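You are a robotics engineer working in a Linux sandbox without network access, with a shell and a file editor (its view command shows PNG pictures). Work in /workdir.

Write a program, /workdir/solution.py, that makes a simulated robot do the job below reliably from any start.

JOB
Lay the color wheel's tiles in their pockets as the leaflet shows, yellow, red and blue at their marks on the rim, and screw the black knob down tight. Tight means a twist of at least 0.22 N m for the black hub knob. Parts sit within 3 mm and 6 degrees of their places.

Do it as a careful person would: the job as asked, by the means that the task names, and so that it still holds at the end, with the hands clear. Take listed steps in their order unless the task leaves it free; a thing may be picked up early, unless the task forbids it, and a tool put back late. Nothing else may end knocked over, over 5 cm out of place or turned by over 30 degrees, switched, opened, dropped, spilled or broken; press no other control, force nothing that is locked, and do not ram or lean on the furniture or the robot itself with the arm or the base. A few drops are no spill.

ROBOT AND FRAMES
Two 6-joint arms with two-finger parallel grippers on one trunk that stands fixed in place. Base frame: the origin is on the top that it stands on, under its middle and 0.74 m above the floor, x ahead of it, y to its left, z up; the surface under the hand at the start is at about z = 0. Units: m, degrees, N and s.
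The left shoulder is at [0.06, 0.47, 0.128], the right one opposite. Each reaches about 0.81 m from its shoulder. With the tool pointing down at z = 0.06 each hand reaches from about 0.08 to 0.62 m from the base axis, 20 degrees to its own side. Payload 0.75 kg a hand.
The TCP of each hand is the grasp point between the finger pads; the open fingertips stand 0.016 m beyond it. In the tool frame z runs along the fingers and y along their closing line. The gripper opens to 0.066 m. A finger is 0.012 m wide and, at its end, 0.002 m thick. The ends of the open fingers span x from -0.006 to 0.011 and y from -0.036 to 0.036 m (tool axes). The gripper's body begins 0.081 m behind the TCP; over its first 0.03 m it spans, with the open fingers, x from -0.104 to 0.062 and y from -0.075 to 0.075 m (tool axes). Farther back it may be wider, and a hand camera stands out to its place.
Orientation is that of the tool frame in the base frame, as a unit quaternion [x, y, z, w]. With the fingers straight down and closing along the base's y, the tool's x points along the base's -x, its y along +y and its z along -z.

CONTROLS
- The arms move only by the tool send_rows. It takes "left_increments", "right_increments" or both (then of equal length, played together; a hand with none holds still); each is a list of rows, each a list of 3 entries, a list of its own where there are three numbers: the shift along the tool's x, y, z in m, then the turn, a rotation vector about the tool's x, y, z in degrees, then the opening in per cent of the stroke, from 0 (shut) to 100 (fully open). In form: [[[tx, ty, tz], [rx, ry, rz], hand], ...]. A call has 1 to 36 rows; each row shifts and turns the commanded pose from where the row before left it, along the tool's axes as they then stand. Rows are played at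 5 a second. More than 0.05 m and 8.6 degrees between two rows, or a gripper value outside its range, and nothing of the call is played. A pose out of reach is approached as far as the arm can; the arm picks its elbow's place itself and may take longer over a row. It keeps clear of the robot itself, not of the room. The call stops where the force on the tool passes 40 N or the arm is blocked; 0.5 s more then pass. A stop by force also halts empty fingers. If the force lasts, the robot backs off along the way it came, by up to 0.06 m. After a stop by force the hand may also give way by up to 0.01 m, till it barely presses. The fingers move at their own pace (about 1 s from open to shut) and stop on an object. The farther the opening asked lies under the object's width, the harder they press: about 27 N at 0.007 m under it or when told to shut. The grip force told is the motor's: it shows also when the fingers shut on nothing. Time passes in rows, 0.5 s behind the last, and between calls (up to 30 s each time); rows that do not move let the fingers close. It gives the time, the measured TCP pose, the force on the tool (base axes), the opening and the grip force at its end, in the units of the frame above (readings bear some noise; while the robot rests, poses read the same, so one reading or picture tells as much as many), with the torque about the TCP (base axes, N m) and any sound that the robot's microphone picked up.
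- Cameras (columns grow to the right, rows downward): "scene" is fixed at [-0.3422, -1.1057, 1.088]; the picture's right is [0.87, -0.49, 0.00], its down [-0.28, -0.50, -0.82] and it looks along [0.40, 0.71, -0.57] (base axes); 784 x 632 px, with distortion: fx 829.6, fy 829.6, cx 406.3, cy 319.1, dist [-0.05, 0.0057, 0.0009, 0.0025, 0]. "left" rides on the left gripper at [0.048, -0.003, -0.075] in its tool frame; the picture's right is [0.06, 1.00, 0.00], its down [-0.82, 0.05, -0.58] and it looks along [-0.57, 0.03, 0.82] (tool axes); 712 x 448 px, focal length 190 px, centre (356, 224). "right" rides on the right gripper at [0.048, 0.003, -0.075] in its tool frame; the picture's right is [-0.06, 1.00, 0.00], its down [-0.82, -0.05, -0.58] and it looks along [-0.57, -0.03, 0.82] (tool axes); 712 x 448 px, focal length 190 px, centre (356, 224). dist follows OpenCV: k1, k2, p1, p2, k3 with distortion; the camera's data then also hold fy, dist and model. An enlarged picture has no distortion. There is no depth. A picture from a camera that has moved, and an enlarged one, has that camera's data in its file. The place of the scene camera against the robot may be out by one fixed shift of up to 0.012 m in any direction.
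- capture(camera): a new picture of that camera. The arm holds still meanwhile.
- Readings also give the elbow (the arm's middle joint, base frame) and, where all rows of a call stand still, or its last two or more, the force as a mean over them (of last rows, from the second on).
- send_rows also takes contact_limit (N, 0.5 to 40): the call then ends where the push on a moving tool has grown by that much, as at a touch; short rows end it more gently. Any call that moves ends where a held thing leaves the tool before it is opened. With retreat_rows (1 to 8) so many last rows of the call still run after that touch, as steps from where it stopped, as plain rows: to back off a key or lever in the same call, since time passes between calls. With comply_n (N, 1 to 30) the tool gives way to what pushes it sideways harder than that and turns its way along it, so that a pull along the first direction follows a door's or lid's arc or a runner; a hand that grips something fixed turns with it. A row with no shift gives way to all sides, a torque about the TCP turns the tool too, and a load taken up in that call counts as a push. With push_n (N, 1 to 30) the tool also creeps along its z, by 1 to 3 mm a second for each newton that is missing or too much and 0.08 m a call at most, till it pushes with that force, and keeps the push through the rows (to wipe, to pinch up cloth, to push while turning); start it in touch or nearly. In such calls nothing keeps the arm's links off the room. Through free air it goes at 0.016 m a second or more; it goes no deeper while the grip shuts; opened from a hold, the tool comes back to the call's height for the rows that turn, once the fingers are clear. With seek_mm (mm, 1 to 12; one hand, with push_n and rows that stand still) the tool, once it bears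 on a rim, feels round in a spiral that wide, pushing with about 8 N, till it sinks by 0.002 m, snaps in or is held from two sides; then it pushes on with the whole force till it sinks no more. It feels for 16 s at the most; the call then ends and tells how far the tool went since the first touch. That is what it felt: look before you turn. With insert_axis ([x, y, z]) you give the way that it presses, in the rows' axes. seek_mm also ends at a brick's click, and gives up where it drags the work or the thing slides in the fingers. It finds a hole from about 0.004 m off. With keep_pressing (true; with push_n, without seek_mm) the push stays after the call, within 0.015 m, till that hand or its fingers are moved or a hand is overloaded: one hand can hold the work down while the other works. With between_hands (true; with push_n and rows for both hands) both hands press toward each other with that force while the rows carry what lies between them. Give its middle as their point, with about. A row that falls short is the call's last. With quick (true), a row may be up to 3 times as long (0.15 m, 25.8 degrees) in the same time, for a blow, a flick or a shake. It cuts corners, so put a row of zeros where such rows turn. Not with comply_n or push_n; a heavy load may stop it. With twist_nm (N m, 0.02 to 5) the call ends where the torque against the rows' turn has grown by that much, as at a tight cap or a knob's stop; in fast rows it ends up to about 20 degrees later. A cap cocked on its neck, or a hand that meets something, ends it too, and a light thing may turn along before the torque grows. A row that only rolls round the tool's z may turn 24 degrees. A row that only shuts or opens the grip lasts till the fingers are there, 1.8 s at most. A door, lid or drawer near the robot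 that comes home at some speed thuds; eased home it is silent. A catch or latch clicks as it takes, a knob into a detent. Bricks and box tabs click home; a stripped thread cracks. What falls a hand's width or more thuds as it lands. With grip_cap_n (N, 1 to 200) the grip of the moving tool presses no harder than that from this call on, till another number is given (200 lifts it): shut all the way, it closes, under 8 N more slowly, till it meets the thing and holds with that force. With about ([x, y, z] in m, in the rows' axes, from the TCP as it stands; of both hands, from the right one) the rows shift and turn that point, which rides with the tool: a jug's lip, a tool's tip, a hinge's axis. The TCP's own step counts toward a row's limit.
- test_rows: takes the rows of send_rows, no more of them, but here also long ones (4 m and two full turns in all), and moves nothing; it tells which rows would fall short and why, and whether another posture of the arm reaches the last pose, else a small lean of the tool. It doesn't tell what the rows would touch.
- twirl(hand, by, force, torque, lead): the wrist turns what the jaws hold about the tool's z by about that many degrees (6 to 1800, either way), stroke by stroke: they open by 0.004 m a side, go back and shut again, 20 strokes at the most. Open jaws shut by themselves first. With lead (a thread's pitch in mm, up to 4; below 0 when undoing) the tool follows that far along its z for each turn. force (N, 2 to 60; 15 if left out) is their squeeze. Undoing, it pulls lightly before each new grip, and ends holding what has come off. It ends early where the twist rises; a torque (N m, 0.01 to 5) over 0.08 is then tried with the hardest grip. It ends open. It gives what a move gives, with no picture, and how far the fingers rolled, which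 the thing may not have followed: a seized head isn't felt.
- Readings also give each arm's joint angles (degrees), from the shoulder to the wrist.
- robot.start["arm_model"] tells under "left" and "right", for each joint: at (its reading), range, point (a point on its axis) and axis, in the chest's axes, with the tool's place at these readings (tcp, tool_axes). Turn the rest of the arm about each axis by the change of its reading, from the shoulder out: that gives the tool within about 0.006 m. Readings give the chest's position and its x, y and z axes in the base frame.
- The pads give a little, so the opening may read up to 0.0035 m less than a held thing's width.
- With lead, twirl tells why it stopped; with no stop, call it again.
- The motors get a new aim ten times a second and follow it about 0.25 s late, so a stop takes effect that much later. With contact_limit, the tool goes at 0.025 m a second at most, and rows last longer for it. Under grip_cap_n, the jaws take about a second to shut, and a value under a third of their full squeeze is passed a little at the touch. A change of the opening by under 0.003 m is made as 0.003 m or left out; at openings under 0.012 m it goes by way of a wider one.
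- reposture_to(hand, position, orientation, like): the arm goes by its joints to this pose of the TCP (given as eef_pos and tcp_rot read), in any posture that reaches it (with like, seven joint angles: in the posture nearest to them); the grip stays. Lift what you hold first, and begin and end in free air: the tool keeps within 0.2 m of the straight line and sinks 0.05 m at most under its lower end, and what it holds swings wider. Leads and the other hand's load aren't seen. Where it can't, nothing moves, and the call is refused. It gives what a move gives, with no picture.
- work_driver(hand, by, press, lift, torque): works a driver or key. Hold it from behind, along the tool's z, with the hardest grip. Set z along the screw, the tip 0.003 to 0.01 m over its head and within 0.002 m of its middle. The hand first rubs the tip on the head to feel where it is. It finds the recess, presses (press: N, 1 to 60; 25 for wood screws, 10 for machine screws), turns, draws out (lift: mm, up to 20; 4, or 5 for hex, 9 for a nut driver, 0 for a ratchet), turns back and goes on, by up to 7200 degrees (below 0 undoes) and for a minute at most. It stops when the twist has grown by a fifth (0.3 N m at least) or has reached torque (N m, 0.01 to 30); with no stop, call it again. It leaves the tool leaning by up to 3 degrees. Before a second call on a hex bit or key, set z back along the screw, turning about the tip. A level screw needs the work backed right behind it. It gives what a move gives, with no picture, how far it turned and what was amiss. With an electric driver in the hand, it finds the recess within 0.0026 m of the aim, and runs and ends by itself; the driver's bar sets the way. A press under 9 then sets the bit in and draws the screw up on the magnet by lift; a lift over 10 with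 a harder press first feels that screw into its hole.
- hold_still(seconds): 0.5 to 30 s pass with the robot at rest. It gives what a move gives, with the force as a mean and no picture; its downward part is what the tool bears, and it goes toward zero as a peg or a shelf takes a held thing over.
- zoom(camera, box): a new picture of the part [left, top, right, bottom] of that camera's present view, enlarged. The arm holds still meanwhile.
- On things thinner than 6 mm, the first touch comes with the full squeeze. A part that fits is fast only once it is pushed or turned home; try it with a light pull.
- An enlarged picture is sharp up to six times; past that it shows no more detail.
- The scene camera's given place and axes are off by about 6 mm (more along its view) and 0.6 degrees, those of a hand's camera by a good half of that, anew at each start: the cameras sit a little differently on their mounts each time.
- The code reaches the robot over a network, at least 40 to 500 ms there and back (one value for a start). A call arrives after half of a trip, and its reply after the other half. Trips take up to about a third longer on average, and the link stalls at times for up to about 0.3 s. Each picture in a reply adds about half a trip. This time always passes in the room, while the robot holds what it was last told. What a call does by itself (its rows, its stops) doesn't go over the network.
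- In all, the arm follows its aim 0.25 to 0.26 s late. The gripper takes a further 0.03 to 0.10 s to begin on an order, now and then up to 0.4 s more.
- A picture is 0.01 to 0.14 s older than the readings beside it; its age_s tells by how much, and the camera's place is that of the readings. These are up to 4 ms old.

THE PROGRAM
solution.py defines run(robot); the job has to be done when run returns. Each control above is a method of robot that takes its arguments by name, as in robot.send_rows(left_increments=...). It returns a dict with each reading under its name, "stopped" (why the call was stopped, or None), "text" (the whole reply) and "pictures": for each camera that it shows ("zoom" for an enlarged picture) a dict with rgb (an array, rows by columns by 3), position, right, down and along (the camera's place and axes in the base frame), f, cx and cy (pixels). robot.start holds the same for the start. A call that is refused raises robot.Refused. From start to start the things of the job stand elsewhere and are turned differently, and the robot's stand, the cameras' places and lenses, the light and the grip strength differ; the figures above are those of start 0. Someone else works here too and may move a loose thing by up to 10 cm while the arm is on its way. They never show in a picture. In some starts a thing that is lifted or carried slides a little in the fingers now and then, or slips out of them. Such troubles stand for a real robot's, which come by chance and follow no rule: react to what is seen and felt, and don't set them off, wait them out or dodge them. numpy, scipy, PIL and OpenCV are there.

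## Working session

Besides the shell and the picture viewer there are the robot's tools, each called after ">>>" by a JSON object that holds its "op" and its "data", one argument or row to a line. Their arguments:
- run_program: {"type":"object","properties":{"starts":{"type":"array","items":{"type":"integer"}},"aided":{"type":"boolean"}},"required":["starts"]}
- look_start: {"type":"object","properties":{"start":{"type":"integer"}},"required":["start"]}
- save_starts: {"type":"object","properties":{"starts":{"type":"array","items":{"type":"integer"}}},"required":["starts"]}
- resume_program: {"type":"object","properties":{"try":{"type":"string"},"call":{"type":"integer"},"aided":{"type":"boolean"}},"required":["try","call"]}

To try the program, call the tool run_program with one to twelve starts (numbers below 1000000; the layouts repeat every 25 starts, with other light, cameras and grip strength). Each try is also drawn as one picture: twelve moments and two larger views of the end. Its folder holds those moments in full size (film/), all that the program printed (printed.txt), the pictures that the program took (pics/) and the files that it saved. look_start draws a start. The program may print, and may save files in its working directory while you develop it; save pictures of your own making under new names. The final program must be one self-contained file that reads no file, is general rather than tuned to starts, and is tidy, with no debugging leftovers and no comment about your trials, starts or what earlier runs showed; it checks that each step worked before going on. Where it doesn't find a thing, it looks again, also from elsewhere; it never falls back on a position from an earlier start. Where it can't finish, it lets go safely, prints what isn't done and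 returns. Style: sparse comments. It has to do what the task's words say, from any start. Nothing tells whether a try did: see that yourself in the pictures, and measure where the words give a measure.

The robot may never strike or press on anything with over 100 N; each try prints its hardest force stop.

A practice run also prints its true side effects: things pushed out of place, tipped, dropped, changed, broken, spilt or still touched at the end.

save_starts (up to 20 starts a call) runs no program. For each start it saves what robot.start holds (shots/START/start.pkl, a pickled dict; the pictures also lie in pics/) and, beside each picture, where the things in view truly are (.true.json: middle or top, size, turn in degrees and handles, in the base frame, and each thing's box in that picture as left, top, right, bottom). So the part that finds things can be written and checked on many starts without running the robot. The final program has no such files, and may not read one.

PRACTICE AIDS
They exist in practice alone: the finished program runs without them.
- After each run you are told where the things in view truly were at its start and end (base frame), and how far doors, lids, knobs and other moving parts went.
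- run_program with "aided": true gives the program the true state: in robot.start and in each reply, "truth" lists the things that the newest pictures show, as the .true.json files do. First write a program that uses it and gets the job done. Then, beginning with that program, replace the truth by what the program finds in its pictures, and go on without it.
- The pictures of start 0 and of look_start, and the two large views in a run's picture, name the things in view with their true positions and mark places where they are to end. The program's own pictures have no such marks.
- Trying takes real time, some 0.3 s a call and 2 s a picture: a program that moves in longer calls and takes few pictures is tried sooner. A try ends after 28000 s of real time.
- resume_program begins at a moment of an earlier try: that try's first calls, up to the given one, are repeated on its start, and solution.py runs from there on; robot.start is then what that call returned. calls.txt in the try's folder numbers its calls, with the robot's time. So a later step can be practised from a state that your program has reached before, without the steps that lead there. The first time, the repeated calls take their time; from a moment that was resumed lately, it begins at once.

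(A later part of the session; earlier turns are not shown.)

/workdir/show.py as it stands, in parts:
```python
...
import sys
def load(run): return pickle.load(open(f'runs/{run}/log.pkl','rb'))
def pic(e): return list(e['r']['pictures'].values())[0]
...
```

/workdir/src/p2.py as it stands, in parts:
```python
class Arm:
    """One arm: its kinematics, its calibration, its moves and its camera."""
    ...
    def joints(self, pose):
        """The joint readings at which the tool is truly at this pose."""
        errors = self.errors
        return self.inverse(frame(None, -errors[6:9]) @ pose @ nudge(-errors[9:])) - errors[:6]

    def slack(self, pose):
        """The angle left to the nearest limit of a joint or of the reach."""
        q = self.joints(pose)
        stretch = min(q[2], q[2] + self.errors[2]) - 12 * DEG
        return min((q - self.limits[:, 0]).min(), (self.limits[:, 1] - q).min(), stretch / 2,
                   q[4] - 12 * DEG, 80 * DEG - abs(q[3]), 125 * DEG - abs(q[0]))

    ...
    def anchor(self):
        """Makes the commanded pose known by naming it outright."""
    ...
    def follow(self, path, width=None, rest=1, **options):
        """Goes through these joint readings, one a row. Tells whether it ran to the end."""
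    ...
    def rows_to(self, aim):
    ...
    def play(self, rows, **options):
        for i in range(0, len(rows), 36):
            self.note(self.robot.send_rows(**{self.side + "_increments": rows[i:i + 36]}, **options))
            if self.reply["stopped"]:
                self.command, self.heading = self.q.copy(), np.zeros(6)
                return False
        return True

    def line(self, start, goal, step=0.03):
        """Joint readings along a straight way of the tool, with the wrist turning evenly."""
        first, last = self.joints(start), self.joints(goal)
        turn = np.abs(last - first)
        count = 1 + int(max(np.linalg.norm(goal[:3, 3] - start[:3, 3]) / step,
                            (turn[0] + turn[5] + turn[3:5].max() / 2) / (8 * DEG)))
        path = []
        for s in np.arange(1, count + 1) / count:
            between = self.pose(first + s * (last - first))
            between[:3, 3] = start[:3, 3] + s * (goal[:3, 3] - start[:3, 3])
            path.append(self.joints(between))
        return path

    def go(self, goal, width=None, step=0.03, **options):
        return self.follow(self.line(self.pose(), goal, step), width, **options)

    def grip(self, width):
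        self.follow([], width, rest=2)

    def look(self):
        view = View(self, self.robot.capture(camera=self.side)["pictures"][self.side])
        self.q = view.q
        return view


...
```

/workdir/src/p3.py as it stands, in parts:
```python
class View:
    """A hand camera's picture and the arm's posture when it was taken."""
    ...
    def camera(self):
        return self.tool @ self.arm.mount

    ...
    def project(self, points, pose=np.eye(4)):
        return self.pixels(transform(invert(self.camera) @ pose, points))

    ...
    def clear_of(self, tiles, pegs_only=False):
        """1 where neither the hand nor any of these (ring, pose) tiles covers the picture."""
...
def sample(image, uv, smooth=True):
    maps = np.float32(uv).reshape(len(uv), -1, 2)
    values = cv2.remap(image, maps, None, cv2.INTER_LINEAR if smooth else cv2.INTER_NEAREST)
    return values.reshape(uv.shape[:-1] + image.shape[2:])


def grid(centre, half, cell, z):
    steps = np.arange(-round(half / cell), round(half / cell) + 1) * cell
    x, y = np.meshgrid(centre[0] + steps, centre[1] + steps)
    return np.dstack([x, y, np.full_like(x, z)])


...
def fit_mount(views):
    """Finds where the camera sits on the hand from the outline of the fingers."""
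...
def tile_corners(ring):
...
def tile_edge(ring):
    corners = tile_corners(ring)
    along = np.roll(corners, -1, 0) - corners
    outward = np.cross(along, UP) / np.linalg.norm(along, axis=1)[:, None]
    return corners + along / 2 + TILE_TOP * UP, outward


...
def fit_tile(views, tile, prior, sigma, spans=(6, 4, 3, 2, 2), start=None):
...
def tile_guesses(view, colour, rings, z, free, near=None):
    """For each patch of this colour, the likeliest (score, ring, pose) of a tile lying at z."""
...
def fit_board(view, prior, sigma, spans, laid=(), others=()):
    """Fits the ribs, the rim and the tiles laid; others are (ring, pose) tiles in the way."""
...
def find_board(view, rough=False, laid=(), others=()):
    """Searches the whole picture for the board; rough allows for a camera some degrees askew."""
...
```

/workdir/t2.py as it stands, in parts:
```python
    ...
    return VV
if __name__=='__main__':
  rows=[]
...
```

```bash
cd /workdir && python - <<'E'
s=open('src/p1.py').read()
a=s.index('# Points on the outside');b=s.index('class Trouble')
s=s[:a]+'''# Half of the hand's outline (x, y) at several z, in tool axes.
HAND_SECTIONS = {
    0.0: [(0.012, 0.02), (-0.012, 0.02)],
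    -0.05: [(0.03, 0.06), (-0.03, 0.06)],
    -0.081: [(0.062, 0.025), (0.04, 0.075), (-0.04, 0.075), (-0.104, 0.025)],
    -0.13: [(0.062, 0.025), (0.04, 0.075), (-0.04, 0.075), (-0.125, 0.03)],
    -0.22: [(0.04, 0.04), (-0.04, 0.04)]}
LEAFLET_LEAN, LEAFLET_HEIGHT, LEAFLET_DEPTH = 18 * DEG, 0.32, 0.2
CARRY = 0.058  # a part's underside clears every peg and the stud at this height


'''+s[b:]
open('src/p1.py','w').write(s)
s=open('src/p2.py').read()
a=s.index('    def line(');b=s.index('    def go(')
s=s[:a]+'''    def blend(self, first, last, share, position):
        """Joint readings with the tool at position and the wrist this share of the way round."""
        wrist = first + share * (last - first)
        return np.r_[self.joints(frame(self.pose(wrist)[:3, :3], position))[:5], wrist[5]]

    def line(self, first, last, step=0.03):
        """Joint readings along a straight way of the tool, with the wrist turning evenly."""
        a, b = self.pose(first)[:3, 3], self.pose(last)[:3, 3]
        turn = np.abs(last - first)
        count = 1 + int(max(np.linalg.norm(b - a) / step,
                            (abs(last[0] - first[0] - last[5] + first[5]) + turn[3:5].max() / 2) / (8 * DEG)))
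        return [self.blend(first, last, s, a + s * (b - a)) for s in np.arange(1, count) / count] + [last]

'''+s[b:]
s=s.replace("self.line(self.pose(), goal, step)","self.line(self.q, self.joints(goal), step)")
s=s.replace('''    def slack(self, pose):
        """The angle left to the nearest limit of a joint or of the reach."""
        q = self.joints(pose)
''','''    def slack(self, q):
        """The angle left to the nearest limit of a joint or of the reach."""
''')
s=s.replace('''            if self.reply["stopped"]:
''','''            if 'out of reach' in self.reply['text'] or self.reply['stopped']: print('!!', self.reply['stopped'], self.reply['text'][:400])  #D
            if self.reply["stopped"]:
''')
s=s.replace('''        self.q = view.q
''','''        self.q = view.q
        dev_view(view)  #D
''')
open('src/p2.py','w').write(s)
E
cat > src/p4.py <<'E'
class Tile:
    """A tile: where it is, where it belongs, and how it is found and held."""

    grip_point = np.array([0.003, 0.0275])  # the peg's x in the tool, the TCP's height on it
    opening, thickness = 0.030, (0.006, 0.015)

    def __init__(self, ring, colour):
        self.ring, self.colour, self.name = ring, colour, f"{ring} {colour} tile"
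        self.pocket = flat(0, 0, 0, SECTORS[colour] * DEG) @ flat(RINGS[ring][2], 0, FLOOR)
        self.outline = tile_corners(ring)
        self.pose, self.seat, self.rating = None, None, 0.0

    def fit(self, views, prior, sigma, spans=(6, 4, 3, 2, 2), start=None):
        return fit_tile(views, self, prior, sigma, spans, start)

    def overhang(self, miss):
        """How far a pose that misses the pocket by this much puts an edge over its wall."""
        points, outward = tile_edge(self.ring)
        return (((miss[:3] + np.cross(miss[3:] * UP, points)) * outward).sum(1)).max()


@lru_cache(None)
def hand_points():
    points = []
    for z, half in HAND_SECTIONS.items():
        ring = np.array([(x, y, z) for x, y in half] + [(x, -y, z) for x, y in half[::-1]])
        points += [ring + share * (np.roll(ring, -1, 0) - ring) for share in (0, 1 / 3, 2 / 3)]
    return np.vstack(points)


class Job:
    def __init__(self, robot):
        self.arms = [Arm(robot, "left"), Arm(robot, "right")]
        self.active = None
        self.tiles = [Tile(ring, colour) for ring in RINGS for colour in SECTORS]
        self.board = None
        self.leaflet, self.leaflet_half = flat(0.46, 0), 1.0

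    @property
    def laid(self):
        return [tile for tile in self.tiles if tile.seat is not None]

    # Moving about

    def clearance(self, arm, pose):
        """The distance from the hand to the leaflet, the trunk or the arm's own foot."""
        points = transform(pose, hand_points())
        x, y, z = transform(invert(self.leaflet), points).T
        gaps = np.array([z * np.sin(LEAFLET_LEAN) - x * np.cos(LEAFLET_LEAN), x - LEAFLET_DEPTH,
                         np.abs(y) - self.leaflet_half, z - LEAFLET_HEIGHT])
        leaflet = np.linalg.norm(np.maximum(gaps, 0), axis=0) + np.minimum(gaps.max(0), 0)
        trunk = np.hypot(points[:, 0] + 0.01, points[:, 1]) - 0.05
        foot = np.linalg.norm((points - arm.shoulder)[:, :2], axis=1) - 0.06
        return min(leaflet.min(), trunk.min(), foot.min())

    def travel(self, arm, goal, width=None, floor=0.09, step=0.045):
        """Goes to goal with the TCP no lower than floor on the way, clear of what stands tall."""
        if self.active not in (None, arm):
            self.park(self.active)
        self.active = arm
        here = arm.pose()
        first, last = (arm.joints(raised(pose, max(0, floor - pose[2, 3]))) for pose in (here, goal))
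        a, b = arm.pose(first)[:3, 3], arm.pose(last)[:3, 3]
        need = min(0.025, *(self.clearance(arm, arm.pose(q)) - 0.002 for q in (first, last)))
        middle = (a + b) / 2
        hub = np.r_[arm.shoulder[:2] + [0.24, -0.25 * arm.shoulder[1]], middle[2]]
        back = [np.r_[min(p[0], self.leaflet[0, 3] - 0.13), p[1:]] for p in (a, b)]
        routes = [[]] + [[(s, p)] for p in (middle - [0.08, 0, 0], *back) for s in (0.5, 0, 1)]
        routes += [[(0, back[0]), (1, back[1])], [(0.5, hub)], [(0, hub), (1, hub)],
                   [(0, back[0]), (0, hub), (1, hub), (1, back[1])]]
        best = (-np.inf, None)
        for route in routes:
            stops = [first] + [arm.blend(first, last, s, p) for s, p in route] + [last]
            path = [q for p, n in zip(stops, stops[1:]) for q in arm.line(p, n, step)]
            margin = min(min(self.clearance(arm, arm.pose(q)) - need, arm.slack(q) + 3 * DEG) for q in path)
            if margin > best[0]:
                best = margin, path
            if margin >= 0:
                break
        if best[0] < 0: print('tight route', best[0], need)  #D
        path = arm.line(arm.q, first, 0.015) + best[1] + arm.line(last, arm.joints(goal), 0.015)
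        if not arm.follow(path, width):
            raise Trouble(f"the {arm.side} arm was stopped: {arm.reply['stopped']}")

    def park(self, arm):
        self.active = None
        self.travel(arm, frame(DOWN, arm.shoulder * [1, 0.95, 0] + [0.24, 0, 0.2]), 0.066, floor=0.13)
        self.active = None

    def look_at(self, arm, point, height, yaw=None, lean=0):
        """A picture of a point from about this height, as nearly from above as can be."""
        yaw = yaw_of(arm.pose() @ frame(DOWN)) if yaw is None else yaw
        toward = np.arctan2(*(arm.shoulder - point)[1::-1])
        options = [(abs(tilt - lean) + 0.15 * abs(turn) + 0.05 * abs(side), tilt, turn, side)
                   for tilt in (0, 15, 30, 45, 60) for turn in range(-180, 180, 20)
                   for side in (range(-180, 180, 45) if tilt else [0])]
        for _, tilt, turn, side in sorted(options):
            tip = rot(tilt * DEG * directions(np.array(toward + (side + 90) * DEG)))
            pose = (frame(tip @ rot_z(yaw + turn * DEG) @ DOWN, point)
                    @ flat(0.075 * height - 0.042, 0, -height))
            if (arm.slack(arm.joints(pose)) > 4 * DEG and self.clearance(arm, pose) > 0.025
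                    and pose[2, 3] > 0.07 + 0.001 * tilt):
                self.travel(arm, pose, 0.066, floor=min(0.13, pose[2, 3]))
                return arm.look()
        return None

    # Looking

    def calibrate(self, arm):
        """Learns the camera's mount and the arm's errors, and at first the board's place."""
        known, side = self.board, np.sign(arm.shoulder[1])
        views, fit = [], None
        for x, y in ((0.3, 0.2), (0.3, 0.0), (0.3, 0.4), (0.45, 0.2), (0.15, 0.2), (0.3, -0.2)):
            point = np.array([x, y, 0]) if known is None or views else known[:3, 3]
            view = self.look_at(arm, point, 0.26, yaw=0.0 if known is None else -side * 60 * DEG)
            if view is None:
                continue
            views.append(view)
            arm.mount = fit_mount(views[-3:]).pose
            if len(views) == 1:
                table = sample(view.rgb, view.project(grid((0.3, 0.15), 0.3, 0.01, 0)))
                valid = sample(view.free, view.project(grid((0.3, 0.15), 0.3, 0.01, 0)), False) > 0
                grey = np.median(table[valid] / (table[valid].mean(1, keepdims=True) + 1), axis=0)
                arm.balance = grey.mean() / grey
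            fit = find_board(view, rough=True)
            if fit:
                break
        if not fit:
            raise Trouble("the board was not found")
        sightings = [(view, invert(view.camera) @ fit.pose, fit.information)]
        self.board, _ = calibrate(arm, sightings, known)
        if known is None:
            self.leaflet, self.leaflet_half = flat(self.board[0, 3] + 0.14, self.board[1, 3]), 0.28
        facing = np.arctan2(*(self.board[:3, 3] - arm.shoulder)[1::-1])
        plan = ((-120, 0.16, 45), (-60, 0.11, 0), (0, 0.22, 30), (60, 0.11, 0), (120, 0.13, 0), (30, 0.3, 45))
        for turn, height, lean in plan:
            view = self.look_at(arm, self.board[:3, 3] + RIM_TOP * UP, height, facing + turn * DEG, lean)
            view = view or self.look_at(arm, self.board[:3, 3], 0.3, facing + turn * DEG, lean)
            fit = view and find_board(view, rough=len(sightings) < 4)
            if fit:
                views.append(view)
                sightings.append((view, invert(view.camera) @ fit.pose, fit.information))
                self.board, misses = calibrate(arm, sightings, known)
                print('cal', arm.side, view.q / DEG, '%.2f %d' % (fit.share, fit.agreed), misses)  #D
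        mount = fit_mount(views[:4])
        arm.mount = mount.pose
        self.board, misses = calibrate(arm, sightings, known)
        print('cal', mount.share, arm.errors[:6] / DEG, arm.errors[6:12] / MM, self.board[:2, 3] / MM, yaw_of(self.board) / DEG)  #D
        return views

    def sight(self, view, colour, rings, z=0.0, near=None):
        """The (rating, ring, pose) of tiles of this colour that lie flat at height z."""
        free = view.clear_of([(tile.ring, self.board @ tile.seat) for tile in self.laid])
        for guesses in tile_guesses(view, colour, rings, z, free, near):
            found = []
            for score, ring, pose in guesses:
                offset = pose[:3, 3] - view.camera[:3, 3]
                slant = np.arctan2(np.hypot(*offset[:2]), -offset[2])
                if slant > 56 * DEG or self.behind_leaflet(view, pose[:3, 3]):
                    continue
                fit = fit_tile([view], Tile(ring, colour), pose, spread(6, 1, 0.2, 10))
                if fit.share > 0.8 and score > 0.55 and fit.tried > 0.6 * len(tile_corners(ring)):
                    found.append((2 * fit.share + score - np.linalg.norm(offset) - 0.2 * slant, ring, fit.pose))
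            if found:
                yield max(found, key=lambda item: item[0])

    def behind_leaflet(self, view, point):
        ray = transform(invert(self.leaflet), np.linspace(point, view.camera[:3, 3], 30))
        return ((ray[:, 0] > ray[:, 2] * np.tan(LEAFLET_LEAN)) & (ray[:, 2] < LEAFLET_HEIGHT)
                & (np.abs(ray[:, 1]) < min(0.19, self.leaflet_half))).any()

    def note_tiles(self, view):
        for colour in SECTORS:
            for rating, ring, pose in self.sight(view, colour, tuple(RINGS)):
                tile = next(t for t in self.tiles if (t.ring, t.colour) == (ring, colour))
                on_table = np.linalg.norm((pose - self.board)[:2, 3]) > BOARD_RADIUS
                if on_table and tile.seat is None and rating > tile.rating:
                    tile.pose, tile.rating = levelled(pose), rating

    def survey(self, arm):
        y = 0.4 if arm.side == "left" else -0.1
        for x in (0.55, 0.35, 0.16):
            view = self.look_at(arm, np.array([x, y + (x - 0.35) * (0.5 if y > 0 else -0.4), 0]), 0.25, 0.0)
            if view:
                self.note_tiles(view)

    def track_board(self, view, others=()):
        """The board's pose as this picture has it."""
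        fit = fit_board(view, self.board, spread(3, 1, 0.15, 1.5), (5, 3, 2, 2), self.laid, others)
        self.dbg = fit, difference(self.board, fit.pose)  #D
        if fit.share < 0.5 or fit.agreed < 40:
            fit = find_board(view, False, self.laid, others)
            if not fit:
                raise Trouble("the board was lost from view")
        self.board = levelled(fit.pose)
        return fit.pose

    # Handling

    def plan_grasp(self, arm, part, start, end):
        """The best (cost, tool pose in the part's frame) with which the arm gets it from start to end."""
        options = sorted((abs(tilt) / 10 + abs(turn) / 90, tilt, turn)
                         for tilt in (0, 12, -12, 24, -24) for turn in range(-180, 180, 15))
        best = (np.inf, None)
        x, z = part.grip_point
        for cost, tilt, turn in options:
            if cost >= best[0]:
                break
            grasp = (frame(rot_z(turn * DEG) @ DOWN @ rot_y(tilt * DEG), (0, 0, z - 0.01 + abs(tilt) * 1e-4))
                     @ flat(-x, 0, -0.01))
            poses = [pose @ grasp for pose in (start, end)]
            poses += [raised(pose, CARRY + z - pose[2, 3]) for pose in poses]
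            slack = min(arm.slack(arm.joints(pose)) for pose in poses)
            if slack > 0:
                room = min(self.clearance(arm, pose) for pose in poses)
                cost += 100 * max(0, 0.025 - room) + max(0, 1.5 - slack / (6 * DEG))
                if room > -0.03 and cost < best[0]:
                    best = cost, grasp
        return best

    def pick(self, arm, part, grasp):
        """Takes the part and lifts it. Gives its pose in the tool, or None if it is not where it was."""
        self.travel(arm, raised(part.pose @ grasp, 0.05), 0.066, floor=0.08)
        lift = 0.05
        for attempt in range(8):
            view = arm.look()
            fit = part.fit([view], part.pose, spread(5, 1, 0.2, 6), (12, 8, 5, 3, 2, 2))
            print(' pick', view.n, '%.2f %d' % (fit.share, fit.tried), difference(part.pose, fit.pose) * DEVU, difference(fit.pose @ grasp, view.tool) * DEVU)  #D
            if fit.share < 0.7 or fit.tried < 12:
                return None
            part.pose = fit.pose
            goal = part.pose @ grasp
            miss = difference(goal, view.tool)
            if lift == 0 and np.abs(miss[:3]).max() < (1.3 + 0.15 * attempt) * MM:
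                break
            lift = 0.02 if lift > 0.02 or np.abs(miss[:2]).max() > 4 * MM else 0
            arm.go(raised(goal, lift), part.opening, step=0.008)
        else:
            raise Trouble(f"the hand did not settle on the {part.name}")
        held = invert(view.tool) @ part.pose
        held[1, 3] = 0
        arm.grip(0)
        print(' width', arm.width, arm.reply[arm.side + '_finger_force'])  #D
        if not part.thickness[0] < arm.width < part.thickness[1]:
            raise Trouble(f"the {part.name} was missed")
        return held

    def set_down(self, arm, part, held, spot=None):
        """Steers the held part into its pocket, or onto a spot on the table, and lets go."""
        target = self.board @ part.pocket if spot is None else spot
        goal = raised(target, CARRY - target[2, 3]) @ invert(held)
        self.travel(arm, goal, floor=goal[2, 3], step=0.03)
        level, tries = None, 0
        for _ in range(16):
            view = arm.look()
            fit = part.fit([view], view.tool @ held, spread(2, 1, 1, 3), (8, 5, 3, 2, 2))
            if fit.share < 0.6 or arm.width < part.thickness[0]:
                raise Trouble(f"the {part.name} slipped")
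            dh = difference(held, invert(view.tool) @ fit.pose)  #D
            held = invert(view.tool) @ fit.pose
            if spot is None:
                target = self.track_board(view, [(part.ring, fit.pose)]) @ part.pocket
            miss = difference(target, fit.pose)
            overhang = part.overhang(miss) if spot is None else 0
            print(' set', view.n, '%.2f %d' % (fit.share, fit.tried), dh * DEVU, '| %.2f %d' % (self.dbg[0].share, self.dbg[0].tried) if spot is None else '', self.dbg[1] * DEVU if spot is None else '', '|', miss * DEVU, '%.1f' % (overhang / MM))  #D
            if miss[2] < 1.5 * MM and overhang < 1.5 * MM:
                break
            if level is None or level > 0.02:
                level = 0.0105 if overhang < 8 * MM else CARRY - FLOOR
            elif level > 0:
                tries += 1
                level = -0.001 if overhang < (0.8 + 0.15 * tries) * MM else level
            else:
                level = -0.003 if level > -0.002 and overhang < 1.8 * MM else 0.0105
            arm.go(raised(target, level) @ invert(held), step=0.006)
        else:
            raise Trouble(f"the {part.name} did not go down")
        part.pose = fit.pose
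        self.let_go(arm, part.opening - 0.005)

    def let_go(self, arm, width):
        arm.grip(width)
        tool = arm.pose()
        arm.go(raised(tool, max(0.0, 0.095 - tool[2, 3])), step=0.012)

    def is_seated(self, tile, view):
        pocket = self.track_board(view, [(tile.ring, self.board @ tile.pocket)]) @ tile.pocket
        fit = tile.fit([view], pocket, spread(2, 0.3, 0.2, 3), (5, 3, 2, 2))
        miss = difference(pocket, fit.pose)
        print(' seat', view.n, '%.2f %d' % (fit.share, fit.tried), miss * DEVU)  #D
        seated = fit.share > 0.75 and tile.overhang(miss) < 1.3 * MM
        tile.seat = tile.pocket @ flat(*miss[:2], 0, miss[5]) if seated else None
        return seated


E
cat > src/dev.py <<'E'
import pickle, time, traceback
np.set_printoptions(precision=1, suppress=True, linewidth=250, floatmode='fixed')
DEVU = np.r_[[1000] * 3, [1 / DEG] * 3]
DEVLOG = []
def dev_view(view):
    a = view.arm; view.n = len(DEVLOG)
    DEVLOG.append(dict(side=a.side, q=view.q, width=view.width, rgb=cv2.imencode('.png', view.rgb.astype(np.uint8))[1], f=view.f, centre=view.centre, command=a.command.copy(), heading=a.heading.copy(), reply={k: v for k, v in a.reply.items() if k not in ('pictures', 'arm_model')}))
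def dev_save(job, start):
    pickle.dump(dict(start=start, views=DEVLOG, arms={a.side: dict(errors=a.errors, mount=a.mount, balance=a.balance) for a in job.arms}, board=job.board), open('log.pkl', 'wb'))
E
cat > src/x1.py <<'E'
def run(robot):
    job = Job(robot); L, R = job.arms
    try:
        for a in job.arms: a.anchor()
        job.park(R)
        for v in job.calibrate(L)[:1]: job.note_tiles(v)
        c = job.board[:3, 3]
        for dy, yaw in ((0, 0), (.15, 20), (-.15, -20)):
            job.look_at(L, c + [.2, dy, .1], .3, yaw * DEG, 45)
        job.survey(L)
        print([(t.name, round(t.rating, 2)) for t in job.tiles if t.pose is not None])
        for t in job.tiles:
            if t.pose is None: continue
            cost, g = job.plan_grasp(L, t, t.pose, job.board @ t.pocket)
            print(t.name, cost)
            if cost > 3: continue
            held = job.pick(L, t, g)
            if held is None: job.let_go(L, .066); continue
            job.set_down(L, t, held)
            L.grip(.066)
            job.is_seated(t, L.look())
            if len(job.laid) >= 7: break
    except Exception: traceback.print_exc(file=__import__('sys').stdout)
    dev_save(job, robot.start)
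E
cat > build.sh <<'E'
#!/bin/bash
cd /workdir; cat src/p1.py src/p2.py src/p3.py src/p4.py src/dev.py src/$1.py > solution.py; python -c "import solution"
E
chmod +x build.sh; ./build.sh x1
```

```text
(no output)
```

>>> {"op": "run_program", "data": {
  "starts": [3]
}}

```text
start 3: the program ran to its end; ended at 121 s after 69 calls; force stops 0; side effects: cw dark green is still touched; picture: runs/010_start3/film.png
truly, at the start (base frame, m): round wheel board middle [0.356, 0.148, 0.023], turned -94.0 degrees; light yellow tile middle [0.227, 0.515, 0.012], turned 100.0 degrees; light orange tile middle [0.175, -0.012, 0.012], turned -97.0 degrees; light red tile middle [0.089, -0.088, 0.012], turned 86.0 degrees; light purple tile middle [0.286, 0.335, 0.012], turned 98.0 degrees; light blue tile middle [0.286, -0.089, 0.012], turned -101.0 degrees; light green tile middle [0.261, 0.442, 0.012], turned -137.0 degrees; bright yellow tile middle [0.413, 0.354, 0.012], turned -108.0 degrees; bright orange tile middle [0.479, -0.067, 0.012], turned -89.0 degrees; bright red tile middle [0.342, 0.352, 0.012], turned -90.0 degrees; bright purple tile middle [0.361, -0.058, 0.012], turned -80.0 degrees; bright blue tile middle [0.484, 0.352, 0.012], turned -100.0 degrees; bright green tile middle [0.419, -0.058, 0.012], turned -90.0 degrees; dark yellow tile middle [0.439, -0.203, 0.012], turned -94.0 degrees; dark orange tile middle [0.36, 0.481, 0.012], turned -87.0 degrees; dark red tile middle [0.599, 0.425, 0.012], turned 20.0 degrees
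truly, at the end (base frame, m): round wheel board middle [0.356, 0.148, 0.023], turned -94.0 degrees; light yellow tile middle [0.227, 0.515, 0.012], turned 100.0 degrees; light orange tile middle [0.175, -0.012, 0.012], turned -97.0 degrees; light red tile middle [0.089, -0.088, 0.012], turned 86.0 degrees; light purple tile middle [0.286, 0.335, 0.012], turned 98.0 degrees; light blue tile middle [0.286, -0.089, 0.012], turned -101.0 degrees; light green tile middle [0.261, 0.442, 0.012], turned -137.0 degrees; bright yellow tile middle [0.413, 0.354, 0.012], turned -108.0 degrees; bright orange tile middle [0.479, -0.067, 0.012], turned -89.0 degrees; bright red tile middle [0.342, 0.352, 0.012], turned -90.0 degrees; bright purple tile middle [0.361, -0.058, 0.012], turned -80.0 degrees; bright blue tile middle [0.484, 0.352, 0.012], turned -100.0 degrees; bright green tile middle [0.419, -0.058, 0.012], turned -90.0 degrees; dark yellow tile middle [0.439, -0.203, 0.012], turned -94.0 degrees; dark orange tile middle [0.36, 0.481, 0.012], turned -87.0 degrees; dark red tile middle [0.599, 0.425, 0.012], turned 20.0 degrees
 0.0  0.1] [ -0.6  -0.7 -20.6  -0.2  -0.1   0.4]
 pick 15 1.00 47 [-0.1 -0.2  0.0 -0.0  0.0  0.0] [-0.0 -1.2 -0.8  0.2 -0.2  0.3]
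 width 0.0104 33.0
 set 16 0.98 43 [ 0.3  0.6  0.3 -0.1  0.2 -0.6] | 0.95 360 [-0.2  0.2 -0.3  0.0  0.0 -0.0] | [ 0.6 -1.2 38.9 -0.1  0.0 -0.8] 1.1
 set 17 1.00 42 [-0.3  0.2  0.7  0.3 -0.3  0.4] | 0.93 280 [ 0.1  0.0 -0.2  0.1 -0.0 -0.0] | [-1.2 -1.3 11.8  0.2 -0.3  0.3] 1.9
 set 18 0.98 42 [-0.2  0.1  0.4  0.5 -0.4  0.3] | 0.96 281 [-0.0  0.1 -0.3  0.1 -0.0  0.0] | [-1.1 -1.4 11.4  0.2 -0.5  0.3] 1.9
 set 19 1.00 42 [-0.1 -0.3  0.1  0.3 -0.2 -0.0] | 0.89 279 [-0.1  0.0 -0.1  0.1 -0.0 -0.0] | [-1.2 -2.3 11.8  0.2 -0.2 -0.2] 2.7
 set 20 1.00 41 [-0.0  0.3  0.2  0.1 -0.2  0.2] | 0.95 279 [ 0.1 -0.2 -0.1  0.0 -0.0  0.0] | [-0.7 -0.7 11.4  0.1 -0.4  0.0] 1.0
 set 21 1.00 42 [-0.3 -0.3  0.3 -0.5  0.1 -0.7] | 0.95 256 [-0.1  0.1 -0.2  0.0 -0.0 -0.0] | [-0.6 -3.0  4.0 -1.1 -0.0 -0.6] 3.1
 set 22 0.95 42 [ 0.1  0.0 -0.4 -0.3  0.0  0.1] | 0.92 283 [ 0.1  0.1 -0.1  0.1 -0.1  0.0] | [-1.0 -1.4 11.1 -0.4  0.2 -0.1] 1.8
 set 23 0.98 42 [ 0.3 -0.0 -0.5 -0.6  0.2 -0.4] | 0.92 279 [-0.3 -0.1 -0.3  0.1 -0.0  0.0] | [ 1.4  0.6  9.2 -0.3 -0.1 -0.3] 1.8
 set 24 0.93 43 [ 0.2 -0.1 -0.3 -0.9  0.4 -0.5] | 0.93 288 [ 0.1 -0.1 -0.3  0.0 -0.0  0.0] | [-2.4 -0.5 11.3 -1.0  0.5 -0.4] 2.4
 set 25 1.00 42 [-0.3 -0.0  0.4  0.4 -0.2  0.5] | 0.93 285 [ 0.1  0.2 -0.1  0.1 -0.0 -0.0] | [-0.6 -1.4 11.7  0.3 -0.3  0.1] 1.5
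 set 26 1.00 42 [-0.3 -0.3  0.7 -0.9 -0.1 -0.7] | 0.93 258 [ 0.2  0.1 -0.2  0.0 -0.1  0.0] | [-0.5 -3.1  3.8 -1.1 -0.2 -0.7] 3.3
 set 27 1.00 43 [ 0.1 -0.1 -0.3 -0.3 -0.0 -0.1] | 0.92 288 [ 0.1 -0.0 -0.3  0.1 -0.1  0.0] | [-0.8 -3.1 12.2 -0.5 -0.1 -0.3] 3.2
 set 28 1.00 43 [ 0.1  0.0 -0.4  0.0 -0.1 -0.0] | 0.94 290 [-0.3 -0.0 -0.1  0.1 -0.0  0.0] | [-1.2 -1.6 11.1 -0.2 -0.0 -0.2] 2.1
 set 29 1.00 43 [-0.3 -0.1  0.6 -0.9 -0.0 -0.5] | 0.93 265 [ 0.1 -0.1 -0.2  0.0 -0.0 -0.0] | [-0.5 -2.8  3.7 -1.4 -0.2 -0.5] 2.9
 set 30 1.00 43 [-0.1 -0.0  0.4 -1.5  0.4 -0.4] | 0.92 291 [ 0.0  0.4 -0.2  0.1 -0.0  0.0] | [-1.4 -3.1 13.0 -1.9  0.5 -0.4] 3.6
 set 31 0.95 42 [ 0.4 -0.1 -1.0  0.7  0.1  0.0] | 0.91 297 [ 0.0 -0.5 -0.0  0.0 -0.0 -0.0] | [ 1.0 -2.3 10.3  0.7 -0.1  0.1] 2.0
Traceback (most recent call last):
  File "solution.py", line 1017, in run
    job.set_down(L, t, held)
    ~~~~~~~~~~~~^^^^^^^^^^^^
  File "solution.py", line 971, in set_down
    raise Trouble(f"the {part.name} did not go down")
<run_path>.Trouble: the dark green tile did not go down
```

```bash
cd /workdir; head -30 runs/010_start3/printed.txt | cut -c1-420; cat > dv.py <<'E'
import pickle,time,sys,types,collections,glob
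exec(''.join(open(f'/workdir/src/{n}.py').read() for n in ('p1','p2','p3','p4','dev')))
def load(run):
    run=glob.glob(f'/workdir/runs/{run}*')[0]
    d=pickle.load(open(f'{run}/log.pkl','rb'));job=Job(types.SimpleNamespace(start=d['start']));job.board=d['board'];A={a.side:a for a in job.arms}
    for k,a in A.items(): a.__dict__.update(d['arms'][k])
    def view(n):
        e=d['views'][n];v=View.__new__(View);v.__dict__.update(arm=A[e['side']],q=e['q'],width=e['width'],rgb=cv2.imdecode(e['rgb'],1).astype(np.float32),f=e['f'],centre=e['centre'],n=n);return v
    return d,job,view
def sheet(ims,name='a',cols=2,labels=None,scale=1):
    ims=[np.ascontiguousarray(np.uint8(i)[:,:,::-1]) for i in ims]
    h,w=ims[0].shape[:2];h=int(h*scale);w=int(w*scale)
    ims=[cv2.resize(i,(w,h),interpolation=cv2.INTER_AREA if scale<1 else cv2.INTER_CUBIC) if i.shape[:2]!=(h,w) else i for i in ims]
    for i,l in zip(ims,labels or []): cv2.putText(i,str(l),(5,20),0,0.6,(0,255,255),2)
    while len(ims)%cols: ims.append(np.zeros_like(ims[0]))
    cv2.imwrite(f'/workdir/tmp/{name}.png',np.vstack([np.hstack(ims[i:i+cols]) for i in range(0,len(ims),cols)]))
def dots(v,sets,z=2):
    im=cv2.resize(np.uint8(v.rgb),None,fx=z,fy=z,interpolation=cv2.INTER_CUBIC)
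    for uv,c in sets:
        for u in (uv+.5)*z-.5: cv2.circle(im,(int(u[0]*16),int(u[1]*16)),14,c,-1,cv2.LINE_AA,4)
    return im
if __name__=='__main__':
    d,job,view=load(sys.argv[1]);ns=[int(x) for x in sys.argv[2:]]
    sheet([view(n).rgb[:380] for n in ns],labels=ns,cols=2 if len(ns)<7 else 3,scale=1 if len(ns)<7 else .7)
E
python dv.py 010 7 8 9 15 17 21
```

```text
cal left [-86.5  13.0 110.4  54.1  62.1  53.7] 0.90 736 [0.6 0.5]
cal left [-51.9  32.1  67.6   2.1  79.6  53.2] 0.91 542 [0.6 0.7 0.4]
cal left [-48.3  -8.9 104.1   1.8  54.4  -3.4] 0.87 668 [0.7 0.8 0.6 0.5]
cal left [-44.8  31.5  68.6   2.2  79.3 -59.8] 0.88 521 [0.9 1.2 0.7 0.4 0.9]
cal left [ -44.9   24.3   75.2    1.8   79.9 -120.0] 0.93 585 [1.0 1.3 0.6 0.5 0.7 0.5]
cal left [  3.7   6.4  92.9 -42.3  87.5  23.1] 0.93 779 [1.3 1.6 1.1 0.4 0.8 0.5 1.4]
cal 0.9607142857142857 [-0.0 -0.0  0.3 -2.0  0.5  3.1] [-0.0  0.0  1.1 -0.1 -0.8  0.2] [350.1 142.6] -4.104569939542829
[('dark blue tile', np.float64(2.16)), ('dark red tile', np.float64(2.48)), ('dark green tile', np.float64(2.52)), ('dark orange tile', np.float64(2.5)), ('bright blue tile', np.float64(2.23)), ('bright red tile', np.float64(2.55)), ('bright yellow tile', np.float64(2.47)), ('bright green tile', np.float64(1.95)), ('bright purple tile', np.float64(2.22)), ('light blue tile', np.float64(2.27)), ('light yellow tile', n
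dark blue tile inf
dark red tile 7.321304190949476
dark green tile 0.9313982299273447
 pick 13 1.00 76 [-0.3 -0.3  0.3  0.0  0.0  0.2] [  0.8   1.2 -47.9  -0.4  -0.0   0.4]
 pick 14 0.98 53 [-0.1 -0.1 -0.3 -0.0  0.0  0.1] [ -0.6  -0.7 -20.6  -0.2  -0.1   0.4]
 pick 15 1.00 47 [-0.1 -0.2  0.0 -0.0  0.0  0.0] [-0.0 -1.2 -0.8  0.2 -0.2  0.3]
 width 0.0104 33.0
 set 16 0.98 43 [ 0.3  0.6  0.3 -0.1  0.2 -0.6] | 0.95 360 [-0.2  0.2 -0.3  0.0  0.0 -0.0] | [ 0.6 -1.2 38.9 -0.1  0.0 -0.8] 1.1
 set 17 1.00 42 [-0.3  0.2  0.7  0.3 -0.3  0.4] | 0.93 280 [ 0.1  0.0 -0.2  0.1 -0.0 -0.0] | [-1.2 -1.3 11.8  0.2 -0.3  0.3] 1.9
 set 18 0.98 42 [-0.2  0.1  0.4  0.5 -0.4  0.3] | 0.96 281 [-0.0  0.1 -0.3  0.1 -0.0  0.0] | [-1.1 -1.4 11.4  0.2 -0.5  0.3] 1.9
 set 19 1.00 42 [-0.1 -0.3  0.1  0.3 -0.2 -0.0] | 0.89 279 [-0.1  0.0 -0.1  0.1 -0.0 -0.0] | [-1.2 -2.3 11.8  0.2 -0.2 -0.2] 2.7
 set 20 1.00 41 [-0.0  0.3  0.2  0.1 -0.2  0.2] | 0.95 279 [ 0.1 -0.2 -0.1  0.0 -0.0  0.0] | [-0.7 -0.7 11.4  0.1 -0.4  0.0] 1.0
 set 21 1.00 42 [-0.3 -0.3  0.3 -0.5  0.1 -0.7] | 0.95 256 [-0.1  0.1 -0.2  0.0 -0.0 -0.0] | [-0.6 -3.0  4.0 -1.1 -0.0 -0.6] 3.1
 set 22 0.95 42 [ 0.1  0.0 -0.4 -0.3  0.0  0.1] | 0.92 283 [ 0.1  0.1 -0.1  0.1 -0.1  0.0] | [-1.0 -1.4 11.1 -0.4  0.2 -0.1] 1.8
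 set 23 0.98 42 [ 0.3 -0.0 -0.5 -0.6  0.2 -0.4] | 0.92 279 [-0.3 -0.1 -0.3  0.1 -0.0  0.0] | [ 1.4  0.6  9.2 -0.3 -0.1 -0.3] 1.8
 set 24 0.93 43 [ 0.2 -0.1 -0.3 -0.9  0.4 -0.5] | 0.93 288 [ 0.1 -0.1 -0.3  0.0 -0.0  0.0] | [-2.4 -0.5 11.3 -1.0  0.5 -0.4] 2.4
 set 25 1.00 42 [-0.3 -0.0  0.4  0.4 -0.2  0.5] | 0.93 285 [ 0.1  0.2 -0.1  0.1 -0.0 -0.0] | [-0.6 -1.4 11.7  0.3 -0.3  0.1] 1.5
 set 26 1.00 42 [-0.3 -0.3  0.7 -0.9 -0.1 -0.7] | 0.93 258 [ 0.2  0.1 -0.2  0.0 -0.1  0.0] | [-0.5 -3.1  3.8 -1.1 -0.2 -0.7] 3.3
 set 27 1.00 43 [ 0.1 -0.1 -0.3 -0.3 -0.0 -0.1] | 0.92 288 [ 0.1 -0.0 -0.3  0.1 -0.1  0.0] | [-0.8 -3.1 12.2 -0.5 -0.1 -0.3] 3.2
 set 28 1.00 43 [ 0.1  0.0 -0.4  0.0 -0.1 -0.0] | 0.94 290 [-0.3 -0.0 -0.1  0.1 -0.0  0.0] | [-1.2 -1.6 11.1 -0.2 -0.0 -0.2] 2.1
 set 29 1.00 43 [-0.3 -0.1  0.6 -0.9 -0.0 -0.5] | 0.93 265 [ 0.1 -0.1 -0.2  0.0 -0.0 -0.0] | [-0.5 -2.8  3.7 -1.4 -0.2 -0.5] 2.9
 set 30 1.00 43 [-0.1 -0.0  0.4 -1.5  0.4 -0.4] | 0.92 291 [ 0.0  0.4 -0.2  0.1 -0.0  0.0] | [-1.4 -3.1 13.0 -1.9  0.5 -0.4] 3.6
```

View /workdir/tmp/a.png

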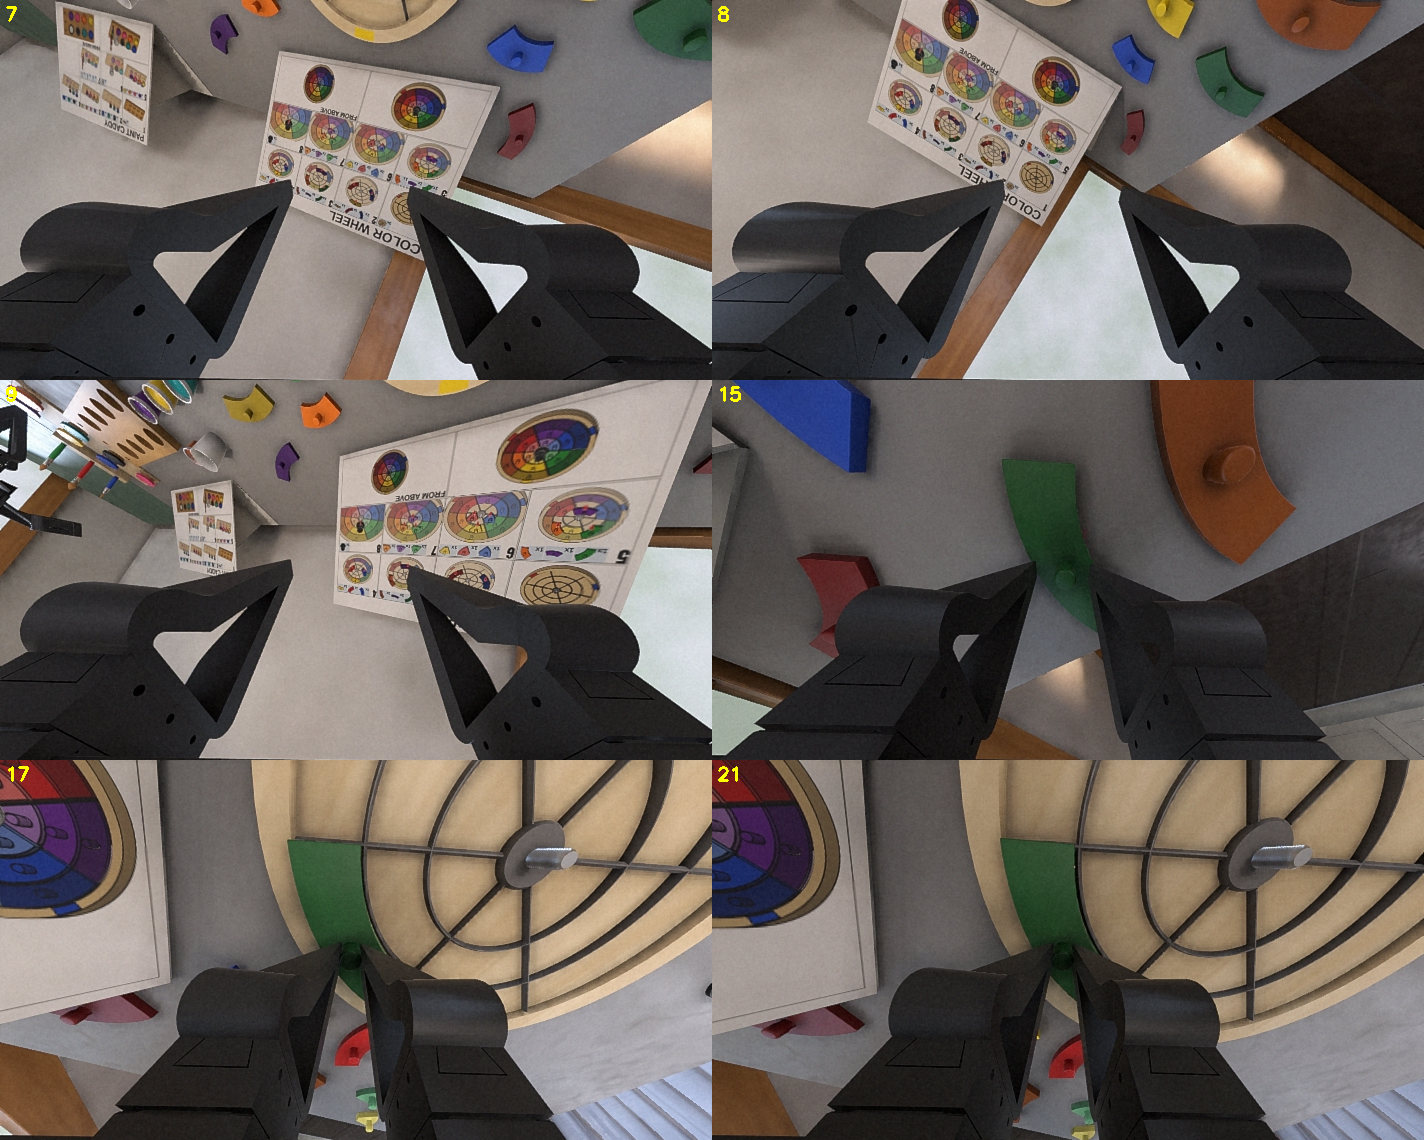

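```bash
cd /workdir; cat > t3.py <<'E'
from dv import *
np.set_printoptions(precision=2)
d,job,view=load('010');L=job.arms[0]
last=None
for n,e in enumerate(d['views']):
    q=e['q'];pe=L.lag(q,e['heading'])
    if n>=12: print(n,(q/DEG),'dq',(q-last)/DEG,'hd',e['heading'].astype(int),'e',(q-e['command'])/DEG,'res',(q-e['command']-pe)/DEG)
    last=q
E
python t3.py | sed 's/  */ /g'
```

```text
12 [-52.74 -17.38 101.40 1.70 95.47 -55.67] dq [-40.11 -21.39 18.71 -0.58 2.98 -40.00] hd [-1 -1 1 -1 1 -1] e [ 0.69 1.07 -0.28 -0.18 0.07 0.88] res [ 0.44 0.32 -0.43 -0.40 0.25 0.60]
13 [ 1.33 22.73 93.93 2.38 62.99 -52.53] dq [ 54.07 40.11 -7.47 0.68 -32.48 3.14] hd [ 1 1 1 1 -1 1] e [-0.42 0.30 0.48 0.10 0.12 -0.42] res [-0.17 0.03 0.33 0.32 -0.06 -0.14]
14 [ 1.36 25.49 95.90 2.30 58.01 -52.53] dq [ 0.03 2.76 1.97 -0.08 -4.98 -0.01] hd [ 1 1 1 -1 -1 1] e [-0.34 0.40 -0.10 0.36 0.35 -0.42] res [-0.09 0.12 -0.25 0.14 0.17 -0.14]
15 [ 1.36 27.35 97.56 1.97 54.19 -52.55] dq [ 0.01 1.86 1.65 -0.34 -3.83 -0.01] hd [ 1 1 1 -1 -1 -1] e [-0.31 0.16 0.15 0.05 0.02 0.48] res [-0.06 -0.12 -0.00 -0.17 -0.16 0.20]
16 [ -34.78 28.17 83.58 2.50 67.56 -153.53] dq [ -36.14 0.82 -13.97 0.54 13.37 -100.99] hd [-1 1 -1 1 1 -1] e [ 0.18 0.56 0.63 0.07 -0.02 0.26] res [-0.07 0.22 -0.42 0.29 0.16 -0.02]
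17 [ -35.02 30.33 86.02 2.63 62.92 -154.56] dq [-0.24 2.17 2.44 0.13 -4.64 -1.03] hd [-1 1 1 1 -1 -1] e [ 0.09 0.42 -0.16 0.20 0.24 0.19] res [-0.16 0.09 -0.31 0.42 0.06 -0.09]
18 [ -34.89 30.09 86.61 2.45 62.06 -154.04] dq [ 0.13 -0.25 0.59 -0.18 -0.86 0.52] hd [ 1 -1 1 -1 -1 1] e [-0.46 1.64 0.11 0.41 -0.10 -0.57] res [-0.21 -0.03 -0.04 0.19 -0.28 -0.29]
19 [ -34.60 29.92 86.79 1.81 61.70 -152.97] dq [ 0.29 -0.17 0.18 -0.64 -0.35 1.07] hd [ 1 -1 1 -1 -1 1] e [-0.41 1.77 -0.31 0.20 0.36 -0.23] res [-0.16 0.10 -0.46 -0.02 0.18 0.05]
20 [ -34.50 29.70 87.27 1.73 61.30 -152.83] dq [ 0.10 -0.22 0.48 -0.08 -0.40 0.14] hd [ 1 -1 1 -1 -1 1] e [-0.40 1.81 -0.24 0.32 0.43 -0.30] res [-0.15 0.15 -0.39 0.10 0.25 -0.02]
21 [ -34.32 30.21 88.19 1.46 59.12 -152.60] dq [ 0.19 0.51 0.92 -0.27 -2.18 0.23] hd [ 1 1 1 -1 -1 1] e [-0.35 -0.07 -0.17 0.23 0.25 -0.59] res [-0.10 -0.40 -0.32 0.01 0.07 -0.31]
22 [ -34.30 29.93 86.93 1.31 61.66 -152.91] dq [ 0.02 -0.28 -1.26 -0.15 2.54 -0.31] hd [ 1 -1 -1 -1 1 -1] e [-0.32 1.74 0.67 0.08 0.03 0.47] res [-0.07 0.07 -0.38 -0.14 0.21 0.19]
23 [ -34.32 30.13 86.95 1.89 62.14 -153.46] dq [-0.03 0.20 0.02 0.58 0.48 -0.55] hd [ 1 1 -1 1 1 -1] e [-0.32 0.48 0.69 0.16 0.00 -0.08] res [-0.07 0.14 -0.36 0.38 0.18 -0.36]
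24 [ -34.74 30.25 86.25 1.66 62.91 -154.10] dq [-0.42 0.12 -0.70 -0.23 0.77 -0.64] hd [-1 1 -1 -1 1 -1] e [-0.06 0.27 0.92 0.15 -0.07 -0.03] res [-0.31 -0.07 -0.13 -0.07 0.11 -0.31]
25 [ -34.71 30.91 85.14 2.23 64.18 -154.39] dq [ 0.04 0.66 -1.12 0.57 1.27 -0.29] hd [ 1 1 -1 1 1 -1] e [-0.28 0.38 0.75 -0.17 -0.07 0.57] res [-0.03 0.04 -0.30 0.05 0.11 0.29]
26 [ -34.54 31.56 86.00 2.05 62.13 -154.08] dq [ 0.16 0.65 0.87 -0.18 -2.05 0.31] hd [ 1 1 1 -1 -1 1] e [-0.30 0.29 -0.62 0.23 0.74 -0.46] res [-0.05 -0.05 -0.77 0.01 0.56 -0.18]
27 [ -34.52 31.46 84.30 1.87 64.93 -154.48] dq [ 0.03 -0.10 -1.71 -0.18 2.80 -0.39] hd [ 1 -1 -1 -1 1 -1] e [-0.41 1.94 0.23 0.31 0.25 0.24] res [-0.16 0.23 -0.82 0.09 0.43 -0.04]
28 [ -34.51 31.37 84.57 1.67 64.97 -154.52] dq [ 0.00 -0.09 0.27 -0.20 0.03 -0.04] hd [ 1 -1 1 -1 1 -1] e [-0.39 1.67 -0.03 0.12 0.28 0.20] res [-0.14 -0.04 -0.18 -0.10 0.46 -0.08]
29 [ -34.44 32.12 85.10 1.80 63.44 -154.57] dq [ 0.07 0.76 0.53 0.12 -1.52 -0.05] hd [ 1 1 1 -1 -1 -1] e [-0.34 0.17 -0.42 0.24 0.45 0.15] res [-0.09 -0.18 -0.57 0.02 0.27 -0.13]
30 [ -34.40 32.07 83.31 1.58 66.30 -154.98] dq [ 0.04 -0.05 -1.80 -0.21 2.85 -0.42] hd [ 1 -1 -1 -1 1 -1] e [-0.37 1.72 0.50 0.20 -0.08 0.17] res [-0.12 -0.00 -0.55 -0.02 0.10 -0.11]
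31 [ -34.53 33.38 81.60 2.26 68.58 -155.86] dq [-0.13 1.31 -1.71 0.68 2.28 -0.88] hd [-1 1 -1 1 1 -1] e [ 0.17 0.69 0.33 -0.02 0.18 0.09] res [-0.08 0.32 -0.72 0.20 0.36 -0.19]
```

```bash
cd /workdir; cat > src/x2.py <<'E'
def run(robot):
    np.set_printoptions(precision=2)
    job = Job(robot); L, R = job.arms
    for a in job.arms: a.anchor()
    job.park(R)
    job.travel(L, frame(DOWN, [.38, .2, .1])); L.look()
    def step(j, d):
        q = L.q.copy(); aim = L.command.copy(); aim[j] += d * DEG
        L.play(L.rows_to(aim) + [[[0, 0, 0], [0, 0, 0], 100]]); L.look()
        print(j, '%5.2f' % d, (L.q - q) / DEG, (L.q - L.command) / DEG)
    for d in (-3, 3, -3, 3, .3, .3): step(1, d)
    for j, ds in ((4, [.6] + [.15] * 7 + [-.6] + [-.15] * 5), (2, [1.2] + [.1] * 8 + [-1.1] + [-.1] * 4), (0, [.7] + [.07] * 6), (3, [.7] + [.15] * 6)):
        for d in ds: step(j, d)
E
./build.sh x2
```

```text
(no output)
```

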